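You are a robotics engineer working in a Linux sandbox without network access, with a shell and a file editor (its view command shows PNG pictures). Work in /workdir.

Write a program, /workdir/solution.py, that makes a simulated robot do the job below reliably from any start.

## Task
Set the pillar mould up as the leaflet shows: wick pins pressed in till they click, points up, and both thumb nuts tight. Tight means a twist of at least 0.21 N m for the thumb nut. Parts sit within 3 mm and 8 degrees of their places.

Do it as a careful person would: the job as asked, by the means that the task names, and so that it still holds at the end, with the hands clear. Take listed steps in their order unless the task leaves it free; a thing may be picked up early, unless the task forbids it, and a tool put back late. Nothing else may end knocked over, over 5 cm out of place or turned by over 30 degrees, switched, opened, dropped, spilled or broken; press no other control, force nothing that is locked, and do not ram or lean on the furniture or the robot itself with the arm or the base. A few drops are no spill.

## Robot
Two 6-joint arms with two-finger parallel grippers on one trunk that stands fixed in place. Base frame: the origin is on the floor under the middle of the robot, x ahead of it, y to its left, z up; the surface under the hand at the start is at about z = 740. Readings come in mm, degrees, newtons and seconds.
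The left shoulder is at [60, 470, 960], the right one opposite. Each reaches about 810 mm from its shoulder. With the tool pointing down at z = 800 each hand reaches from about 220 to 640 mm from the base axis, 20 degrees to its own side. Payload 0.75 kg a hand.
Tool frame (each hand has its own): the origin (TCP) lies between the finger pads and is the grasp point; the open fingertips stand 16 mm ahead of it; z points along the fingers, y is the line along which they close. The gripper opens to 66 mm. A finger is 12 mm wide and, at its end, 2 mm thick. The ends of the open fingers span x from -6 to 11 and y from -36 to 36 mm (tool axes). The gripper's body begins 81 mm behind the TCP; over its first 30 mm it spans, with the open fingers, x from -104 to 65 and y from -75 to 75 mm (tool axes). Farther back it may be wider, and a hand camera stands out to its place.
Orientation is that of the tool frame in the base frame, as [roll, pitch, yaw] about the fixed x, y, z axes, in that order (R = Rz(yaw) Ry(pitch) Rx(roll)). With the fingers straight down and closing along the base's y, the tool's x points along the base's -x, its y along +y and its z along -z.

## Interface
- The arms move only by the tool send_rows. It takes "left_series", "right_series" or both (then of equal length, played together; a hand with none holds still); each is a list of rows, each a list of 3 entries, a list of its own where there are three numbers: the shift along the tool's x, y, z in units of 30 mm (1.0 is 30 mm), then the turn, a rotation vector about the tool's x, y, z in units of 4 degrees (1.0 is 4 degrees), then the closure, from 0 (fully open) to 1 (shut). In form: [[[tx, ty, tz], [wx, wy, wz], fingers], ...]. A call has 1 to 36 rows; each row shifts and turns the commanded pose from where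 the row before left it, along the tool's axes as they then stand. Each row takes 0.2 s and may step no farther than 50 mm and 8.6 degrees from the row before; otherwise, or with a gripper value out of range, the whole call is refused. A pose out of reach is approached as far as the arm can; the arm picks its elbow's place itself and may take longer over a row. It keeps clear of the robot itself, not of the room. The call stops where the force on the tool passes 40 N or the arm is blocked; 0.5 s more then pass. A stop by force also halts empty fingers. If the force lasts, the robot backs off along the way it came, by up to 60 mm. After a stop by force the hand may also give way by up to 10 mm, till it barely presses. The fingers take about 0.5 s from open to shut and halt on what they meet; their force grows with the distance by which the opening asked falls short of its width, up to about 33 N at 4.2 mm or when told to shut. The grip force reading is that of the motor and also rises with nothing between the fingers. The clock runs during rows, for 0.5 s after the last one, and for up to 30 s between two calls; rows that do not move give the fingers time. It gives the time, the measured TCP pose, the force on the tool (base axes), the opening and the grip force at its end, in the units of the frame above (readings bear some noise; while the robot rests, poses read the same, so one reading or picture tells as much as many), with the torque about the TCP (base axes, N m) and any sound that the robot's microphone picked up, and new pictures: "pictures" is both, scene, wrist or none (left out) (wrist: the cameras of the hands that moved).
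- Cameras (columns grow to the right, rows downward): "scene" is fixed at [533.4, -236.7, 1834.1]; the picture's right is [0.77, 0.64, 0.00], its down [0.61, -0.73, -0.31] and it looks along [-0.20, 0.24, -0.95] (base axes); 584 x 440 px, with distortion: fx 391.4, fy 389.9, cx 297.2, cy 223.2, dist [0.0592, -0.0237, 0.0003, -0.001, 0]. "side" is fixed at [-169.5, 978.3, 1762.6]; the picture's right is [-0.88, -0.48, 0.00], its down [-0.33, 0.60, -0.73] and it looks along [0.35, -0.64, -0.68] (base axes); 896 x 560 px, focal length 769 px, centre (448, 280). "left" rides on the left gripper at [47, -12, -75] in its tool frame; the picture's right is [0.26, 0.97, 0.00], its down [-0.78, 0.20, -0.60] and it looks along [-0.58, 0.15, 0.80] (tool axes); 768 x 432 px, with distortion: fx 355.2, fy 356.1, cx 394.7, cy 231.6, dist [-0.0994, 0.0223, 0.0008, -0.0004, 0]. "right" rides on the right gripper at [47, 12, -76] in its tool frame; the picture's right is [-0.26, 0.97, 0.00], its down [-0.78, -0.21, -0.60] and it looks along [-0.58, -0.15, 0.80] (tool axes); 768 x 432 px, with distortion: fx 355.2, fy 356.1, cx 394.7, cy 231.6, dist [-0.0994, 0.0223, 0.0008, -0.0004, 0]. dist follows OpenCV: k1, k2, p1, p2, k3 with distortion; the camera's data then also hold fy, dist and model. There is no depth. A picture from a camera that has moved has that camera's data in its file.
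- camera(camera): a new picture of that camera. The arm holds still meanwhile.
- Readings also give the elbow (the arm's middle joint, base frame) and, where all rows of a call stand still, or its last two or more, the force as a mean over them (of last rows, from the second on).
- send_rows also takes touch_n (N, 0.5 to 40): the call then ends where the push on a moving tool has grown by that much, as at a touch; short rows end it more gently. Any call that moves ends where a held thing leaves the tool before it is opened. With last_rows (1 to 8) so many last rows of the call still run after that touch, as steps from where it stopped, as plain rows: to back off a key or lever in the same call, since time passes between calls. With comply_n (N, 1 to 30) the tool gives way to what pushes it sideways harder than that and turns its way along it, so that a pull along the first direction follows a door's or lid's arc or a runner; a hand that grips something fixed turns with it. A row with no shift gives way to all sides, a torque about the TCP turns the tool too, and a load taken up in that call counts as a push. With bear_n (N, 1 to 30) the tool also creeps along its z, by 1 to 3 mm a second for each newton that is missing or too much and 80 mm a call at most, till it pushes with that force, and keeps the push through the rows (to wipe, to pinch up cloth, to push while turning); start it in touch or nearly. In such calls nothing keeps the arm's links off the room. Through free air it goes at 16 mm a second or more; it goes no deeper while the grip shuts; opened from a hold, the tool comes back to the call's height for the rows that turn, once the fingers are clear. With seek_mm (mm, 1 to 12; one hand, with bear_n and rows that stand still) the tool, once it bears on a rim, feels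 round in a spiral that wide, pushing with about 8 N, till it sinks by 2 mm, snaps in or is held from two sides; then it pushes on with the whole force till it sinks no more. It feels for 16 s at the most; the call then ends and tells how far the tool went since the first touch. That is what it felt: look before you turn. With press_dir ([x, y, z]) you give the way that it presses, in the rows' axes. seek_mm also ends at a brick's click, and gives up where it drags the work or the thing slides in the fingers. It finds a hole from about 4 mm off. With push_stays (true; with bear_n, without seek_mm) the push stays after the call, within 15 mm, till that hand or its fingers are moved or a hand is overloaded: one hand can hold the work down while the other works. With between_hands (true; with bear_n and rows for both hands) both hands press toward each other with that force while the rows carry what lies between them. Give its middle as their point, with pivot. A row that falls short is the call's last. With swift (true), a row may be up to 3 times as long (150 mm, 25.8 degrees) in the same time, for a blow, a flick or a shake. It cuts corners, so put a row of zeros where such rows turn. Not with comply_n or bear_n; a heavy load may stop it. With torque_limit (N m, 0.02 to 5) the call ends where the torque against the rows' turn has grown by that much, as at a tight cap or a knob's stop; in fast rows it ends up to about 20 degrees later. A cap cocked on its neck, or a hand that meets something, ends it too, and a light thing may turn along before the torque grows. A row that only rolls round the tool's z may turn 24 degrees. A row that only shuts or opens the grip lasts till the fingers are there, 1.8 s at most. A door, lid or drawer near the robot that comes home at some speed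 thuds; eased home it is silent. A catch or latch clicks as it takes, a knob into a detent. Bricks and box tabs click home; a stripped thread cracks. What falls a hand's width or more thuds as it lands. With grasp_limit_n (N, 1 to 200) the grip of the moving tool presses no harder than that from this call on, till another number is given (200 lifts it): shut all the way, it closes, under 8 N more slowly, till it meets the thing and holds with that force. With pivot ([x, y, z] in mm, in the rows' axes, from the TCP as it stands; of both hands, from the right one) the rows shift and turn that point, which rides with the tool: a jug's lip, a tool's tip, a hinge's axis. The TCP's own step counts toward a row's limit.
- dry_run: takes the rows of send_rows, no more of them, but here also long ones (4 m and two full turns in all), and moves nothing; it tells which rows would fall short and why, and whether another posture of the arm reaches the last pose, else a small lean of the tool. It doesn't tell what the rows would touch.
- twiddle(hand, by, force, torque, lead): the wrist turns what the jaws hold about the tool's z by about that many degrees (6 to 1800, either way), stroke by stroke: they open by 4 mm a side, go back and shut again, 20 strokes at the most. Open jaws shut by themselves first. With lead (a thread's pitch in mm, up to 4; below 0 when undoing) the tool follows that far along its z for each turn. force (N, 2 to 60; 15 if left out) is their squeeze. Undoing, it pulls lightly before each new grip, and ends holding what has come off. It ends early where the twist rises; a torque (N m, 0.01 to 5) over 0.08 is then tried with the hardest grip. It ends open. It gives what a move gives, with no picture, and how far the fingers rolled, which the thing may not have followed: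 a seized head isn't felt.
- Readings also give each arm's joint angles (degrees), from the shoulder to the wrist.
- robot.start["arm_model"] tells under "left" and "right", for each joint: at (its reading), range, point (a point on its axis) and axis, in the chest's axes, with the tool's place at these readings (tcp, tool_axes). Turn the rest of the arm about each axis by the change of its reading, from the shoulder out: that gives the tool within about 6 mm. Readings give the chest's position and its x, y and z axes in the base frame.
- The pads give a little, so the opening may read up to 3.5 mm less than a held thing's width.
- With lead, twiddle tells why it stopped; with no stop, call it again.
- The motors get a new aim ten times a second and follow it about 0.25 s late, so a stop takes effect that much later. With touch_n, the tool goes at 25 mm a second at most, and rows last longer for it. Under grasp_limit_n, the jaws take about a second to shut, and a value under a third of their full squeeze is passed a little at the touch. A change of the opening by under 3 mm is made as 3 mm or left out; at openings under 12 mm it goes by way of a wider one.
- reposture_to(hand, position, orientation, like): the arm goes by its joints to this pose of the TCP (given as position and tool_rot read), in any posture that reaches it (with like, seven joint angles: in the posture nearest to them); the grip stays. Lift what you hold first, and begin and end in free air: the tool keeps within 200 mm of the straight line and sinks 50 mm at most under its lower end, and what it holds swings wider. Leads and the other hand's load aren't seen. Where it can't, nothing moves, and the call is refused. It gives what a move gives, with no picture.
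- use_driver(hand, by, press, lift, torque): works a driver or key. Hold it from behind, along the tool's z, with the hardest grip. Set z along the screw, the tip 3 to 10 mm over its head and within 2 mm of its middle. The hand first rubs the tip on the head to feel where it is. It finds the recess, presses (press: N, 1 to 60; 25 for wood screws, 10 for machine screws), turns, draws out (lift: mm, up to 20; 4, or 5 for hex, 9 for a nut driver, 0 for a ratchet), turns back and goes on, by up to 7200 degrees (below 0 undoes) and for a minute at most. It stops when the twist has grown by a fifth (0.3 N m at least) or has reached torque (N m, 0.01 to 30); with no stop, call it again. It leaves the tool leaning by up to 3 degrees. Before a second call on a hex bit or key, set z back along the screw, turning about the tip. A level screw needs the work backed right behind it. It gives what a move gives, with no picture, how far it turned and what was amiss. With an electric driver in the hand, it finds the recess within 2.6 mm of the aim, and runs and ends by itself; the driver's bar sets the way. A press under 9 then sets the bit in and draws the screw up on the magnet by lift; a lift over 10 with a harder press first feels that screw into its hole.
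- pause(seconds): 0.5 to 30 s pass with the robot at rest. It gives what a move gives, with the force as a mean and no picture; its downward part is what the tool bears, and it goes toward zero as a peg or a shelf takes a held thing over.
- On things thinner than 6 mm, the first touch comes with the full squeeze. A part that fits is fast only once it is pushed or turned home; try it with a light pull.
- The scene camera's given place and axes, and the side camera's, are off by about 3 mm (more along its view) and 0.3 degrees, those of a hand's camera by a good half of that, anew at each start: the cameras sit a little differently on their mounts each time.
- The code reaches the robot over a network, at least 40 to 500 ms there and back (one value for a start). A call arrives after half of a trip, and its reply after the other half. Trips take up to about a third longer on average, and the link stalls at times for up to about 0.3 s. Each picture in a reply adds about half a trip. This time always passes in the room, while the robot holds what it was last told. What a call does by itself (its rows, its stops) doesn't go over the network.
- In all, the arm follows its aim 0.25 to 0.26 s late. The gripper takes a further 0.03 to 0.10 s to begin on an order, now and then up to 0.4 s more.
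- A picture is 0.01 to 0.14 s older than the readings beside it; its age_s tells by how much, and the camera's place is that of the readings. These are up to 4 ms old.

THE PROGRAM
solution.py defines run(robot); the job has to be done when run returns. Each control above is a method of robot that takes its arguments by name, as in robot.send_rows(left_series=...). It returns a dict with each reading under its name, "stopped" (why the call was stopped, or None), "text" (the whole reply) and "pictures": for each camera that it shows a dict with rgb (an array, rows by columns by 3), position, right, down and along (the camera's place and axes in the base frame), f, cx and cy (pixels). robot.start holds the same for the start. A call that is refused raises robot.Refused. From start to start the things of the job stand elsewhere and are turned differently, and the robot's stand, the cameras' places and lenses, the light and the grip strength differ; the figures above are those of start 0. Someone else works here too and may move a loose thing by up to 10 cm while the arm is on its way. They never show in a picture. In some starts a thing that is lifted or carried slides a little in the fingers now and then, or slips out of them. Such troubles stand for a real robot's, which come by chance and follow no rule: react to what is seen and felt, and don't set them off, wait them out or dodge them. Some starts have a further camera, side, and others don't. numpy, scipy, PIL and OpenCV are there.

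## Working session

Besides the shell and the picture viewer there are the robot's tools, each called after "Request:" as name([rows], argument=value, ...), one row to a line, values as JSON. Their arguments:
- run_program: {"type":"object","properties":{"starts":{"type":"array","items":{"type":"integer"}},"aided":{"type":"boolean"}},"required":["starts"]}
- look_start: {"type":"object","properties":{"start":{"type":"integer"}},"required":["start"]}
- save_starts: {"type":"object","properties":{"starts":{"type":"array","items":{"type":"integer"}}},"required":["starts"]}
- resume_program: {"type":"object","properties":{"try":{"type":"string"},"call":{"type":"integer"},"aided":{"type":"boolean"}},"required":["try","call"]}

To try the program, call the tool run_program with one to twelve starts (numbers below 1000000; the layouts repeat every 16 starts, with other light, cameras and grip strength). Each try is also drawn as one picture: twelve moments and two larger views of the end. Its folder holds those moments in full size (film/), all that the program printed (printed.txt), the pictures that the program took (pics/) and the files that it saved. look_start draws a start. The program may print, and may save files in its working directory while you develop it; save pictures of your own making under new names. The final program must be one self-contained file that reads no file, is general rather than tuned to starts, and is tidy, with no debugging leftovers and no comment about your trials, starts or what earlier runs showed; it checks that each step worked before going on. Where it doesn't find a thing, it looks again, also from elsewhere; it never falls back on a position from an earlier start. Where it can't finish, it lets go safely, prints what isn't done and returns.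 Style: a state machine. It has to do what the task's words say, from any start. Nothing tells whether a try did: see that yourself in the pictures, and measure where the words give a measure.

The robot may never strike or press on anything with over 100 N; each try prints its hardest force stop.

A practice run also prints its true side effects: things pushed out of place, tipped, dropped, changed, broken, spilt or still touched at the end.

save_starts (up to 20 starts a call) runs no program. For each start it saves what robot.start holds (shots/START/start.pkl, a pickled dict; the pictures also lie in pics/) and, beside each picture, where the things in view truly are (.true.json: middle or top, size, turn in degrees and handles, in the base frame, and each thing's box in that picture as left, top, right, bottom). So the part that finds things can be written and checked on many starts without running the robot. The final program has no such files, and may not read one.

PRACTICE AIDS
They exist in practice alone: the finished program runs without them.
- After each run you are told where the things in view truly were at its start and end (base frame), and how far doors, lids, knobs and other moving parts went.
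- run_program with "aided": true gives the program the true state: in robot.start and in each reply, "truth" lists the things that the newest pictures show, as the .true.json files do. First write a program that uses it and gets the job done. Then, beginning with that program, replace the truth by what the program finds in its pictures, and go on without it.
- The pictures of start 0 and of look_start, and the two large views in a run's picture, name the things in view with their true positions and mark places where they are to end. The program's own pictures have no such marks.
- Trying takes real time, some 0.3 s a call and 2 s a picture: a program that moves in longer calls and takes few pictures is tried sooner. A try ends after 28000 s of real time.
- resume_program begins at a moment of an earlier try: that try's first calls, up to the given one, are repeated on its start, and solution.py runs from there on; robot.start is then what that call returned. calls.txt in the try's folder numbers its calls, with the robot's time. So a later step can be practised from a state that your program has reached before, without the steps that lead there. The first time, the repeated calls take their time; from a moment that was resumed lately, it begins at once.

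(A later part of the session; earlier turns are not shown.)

View /workdir/tmp/chk260.png

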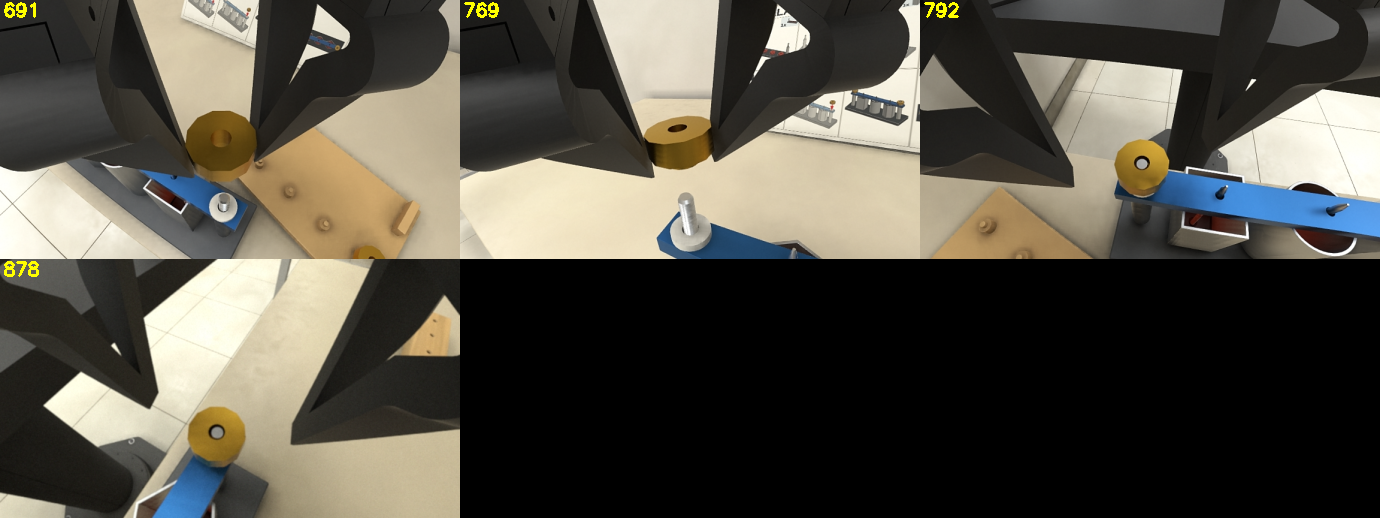

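View /workdir/tmp/chk264.png

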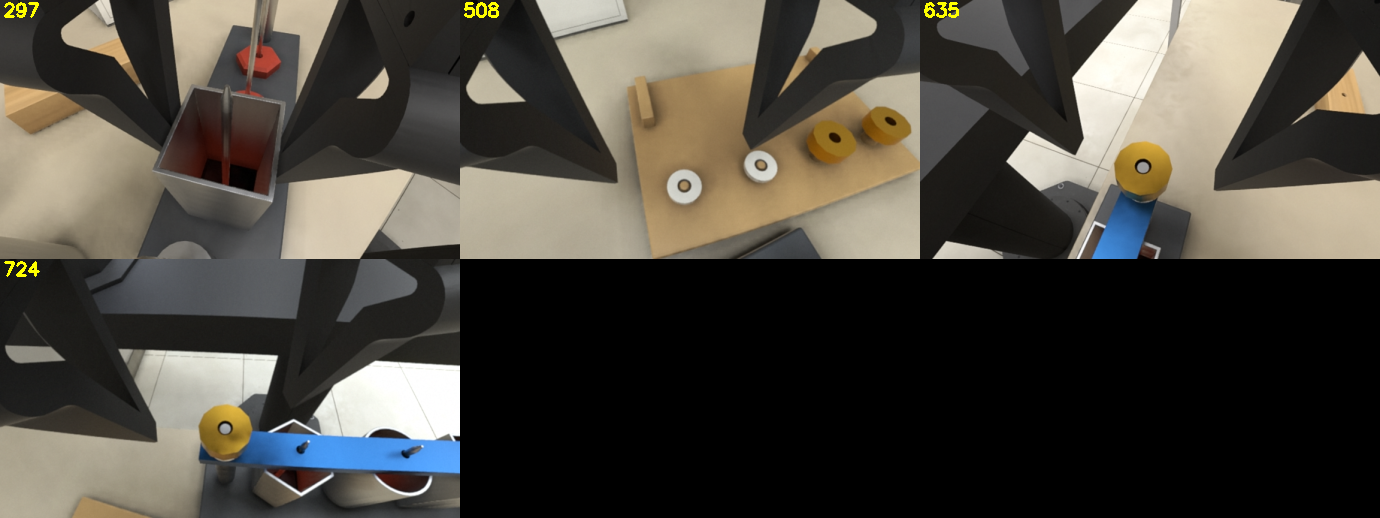

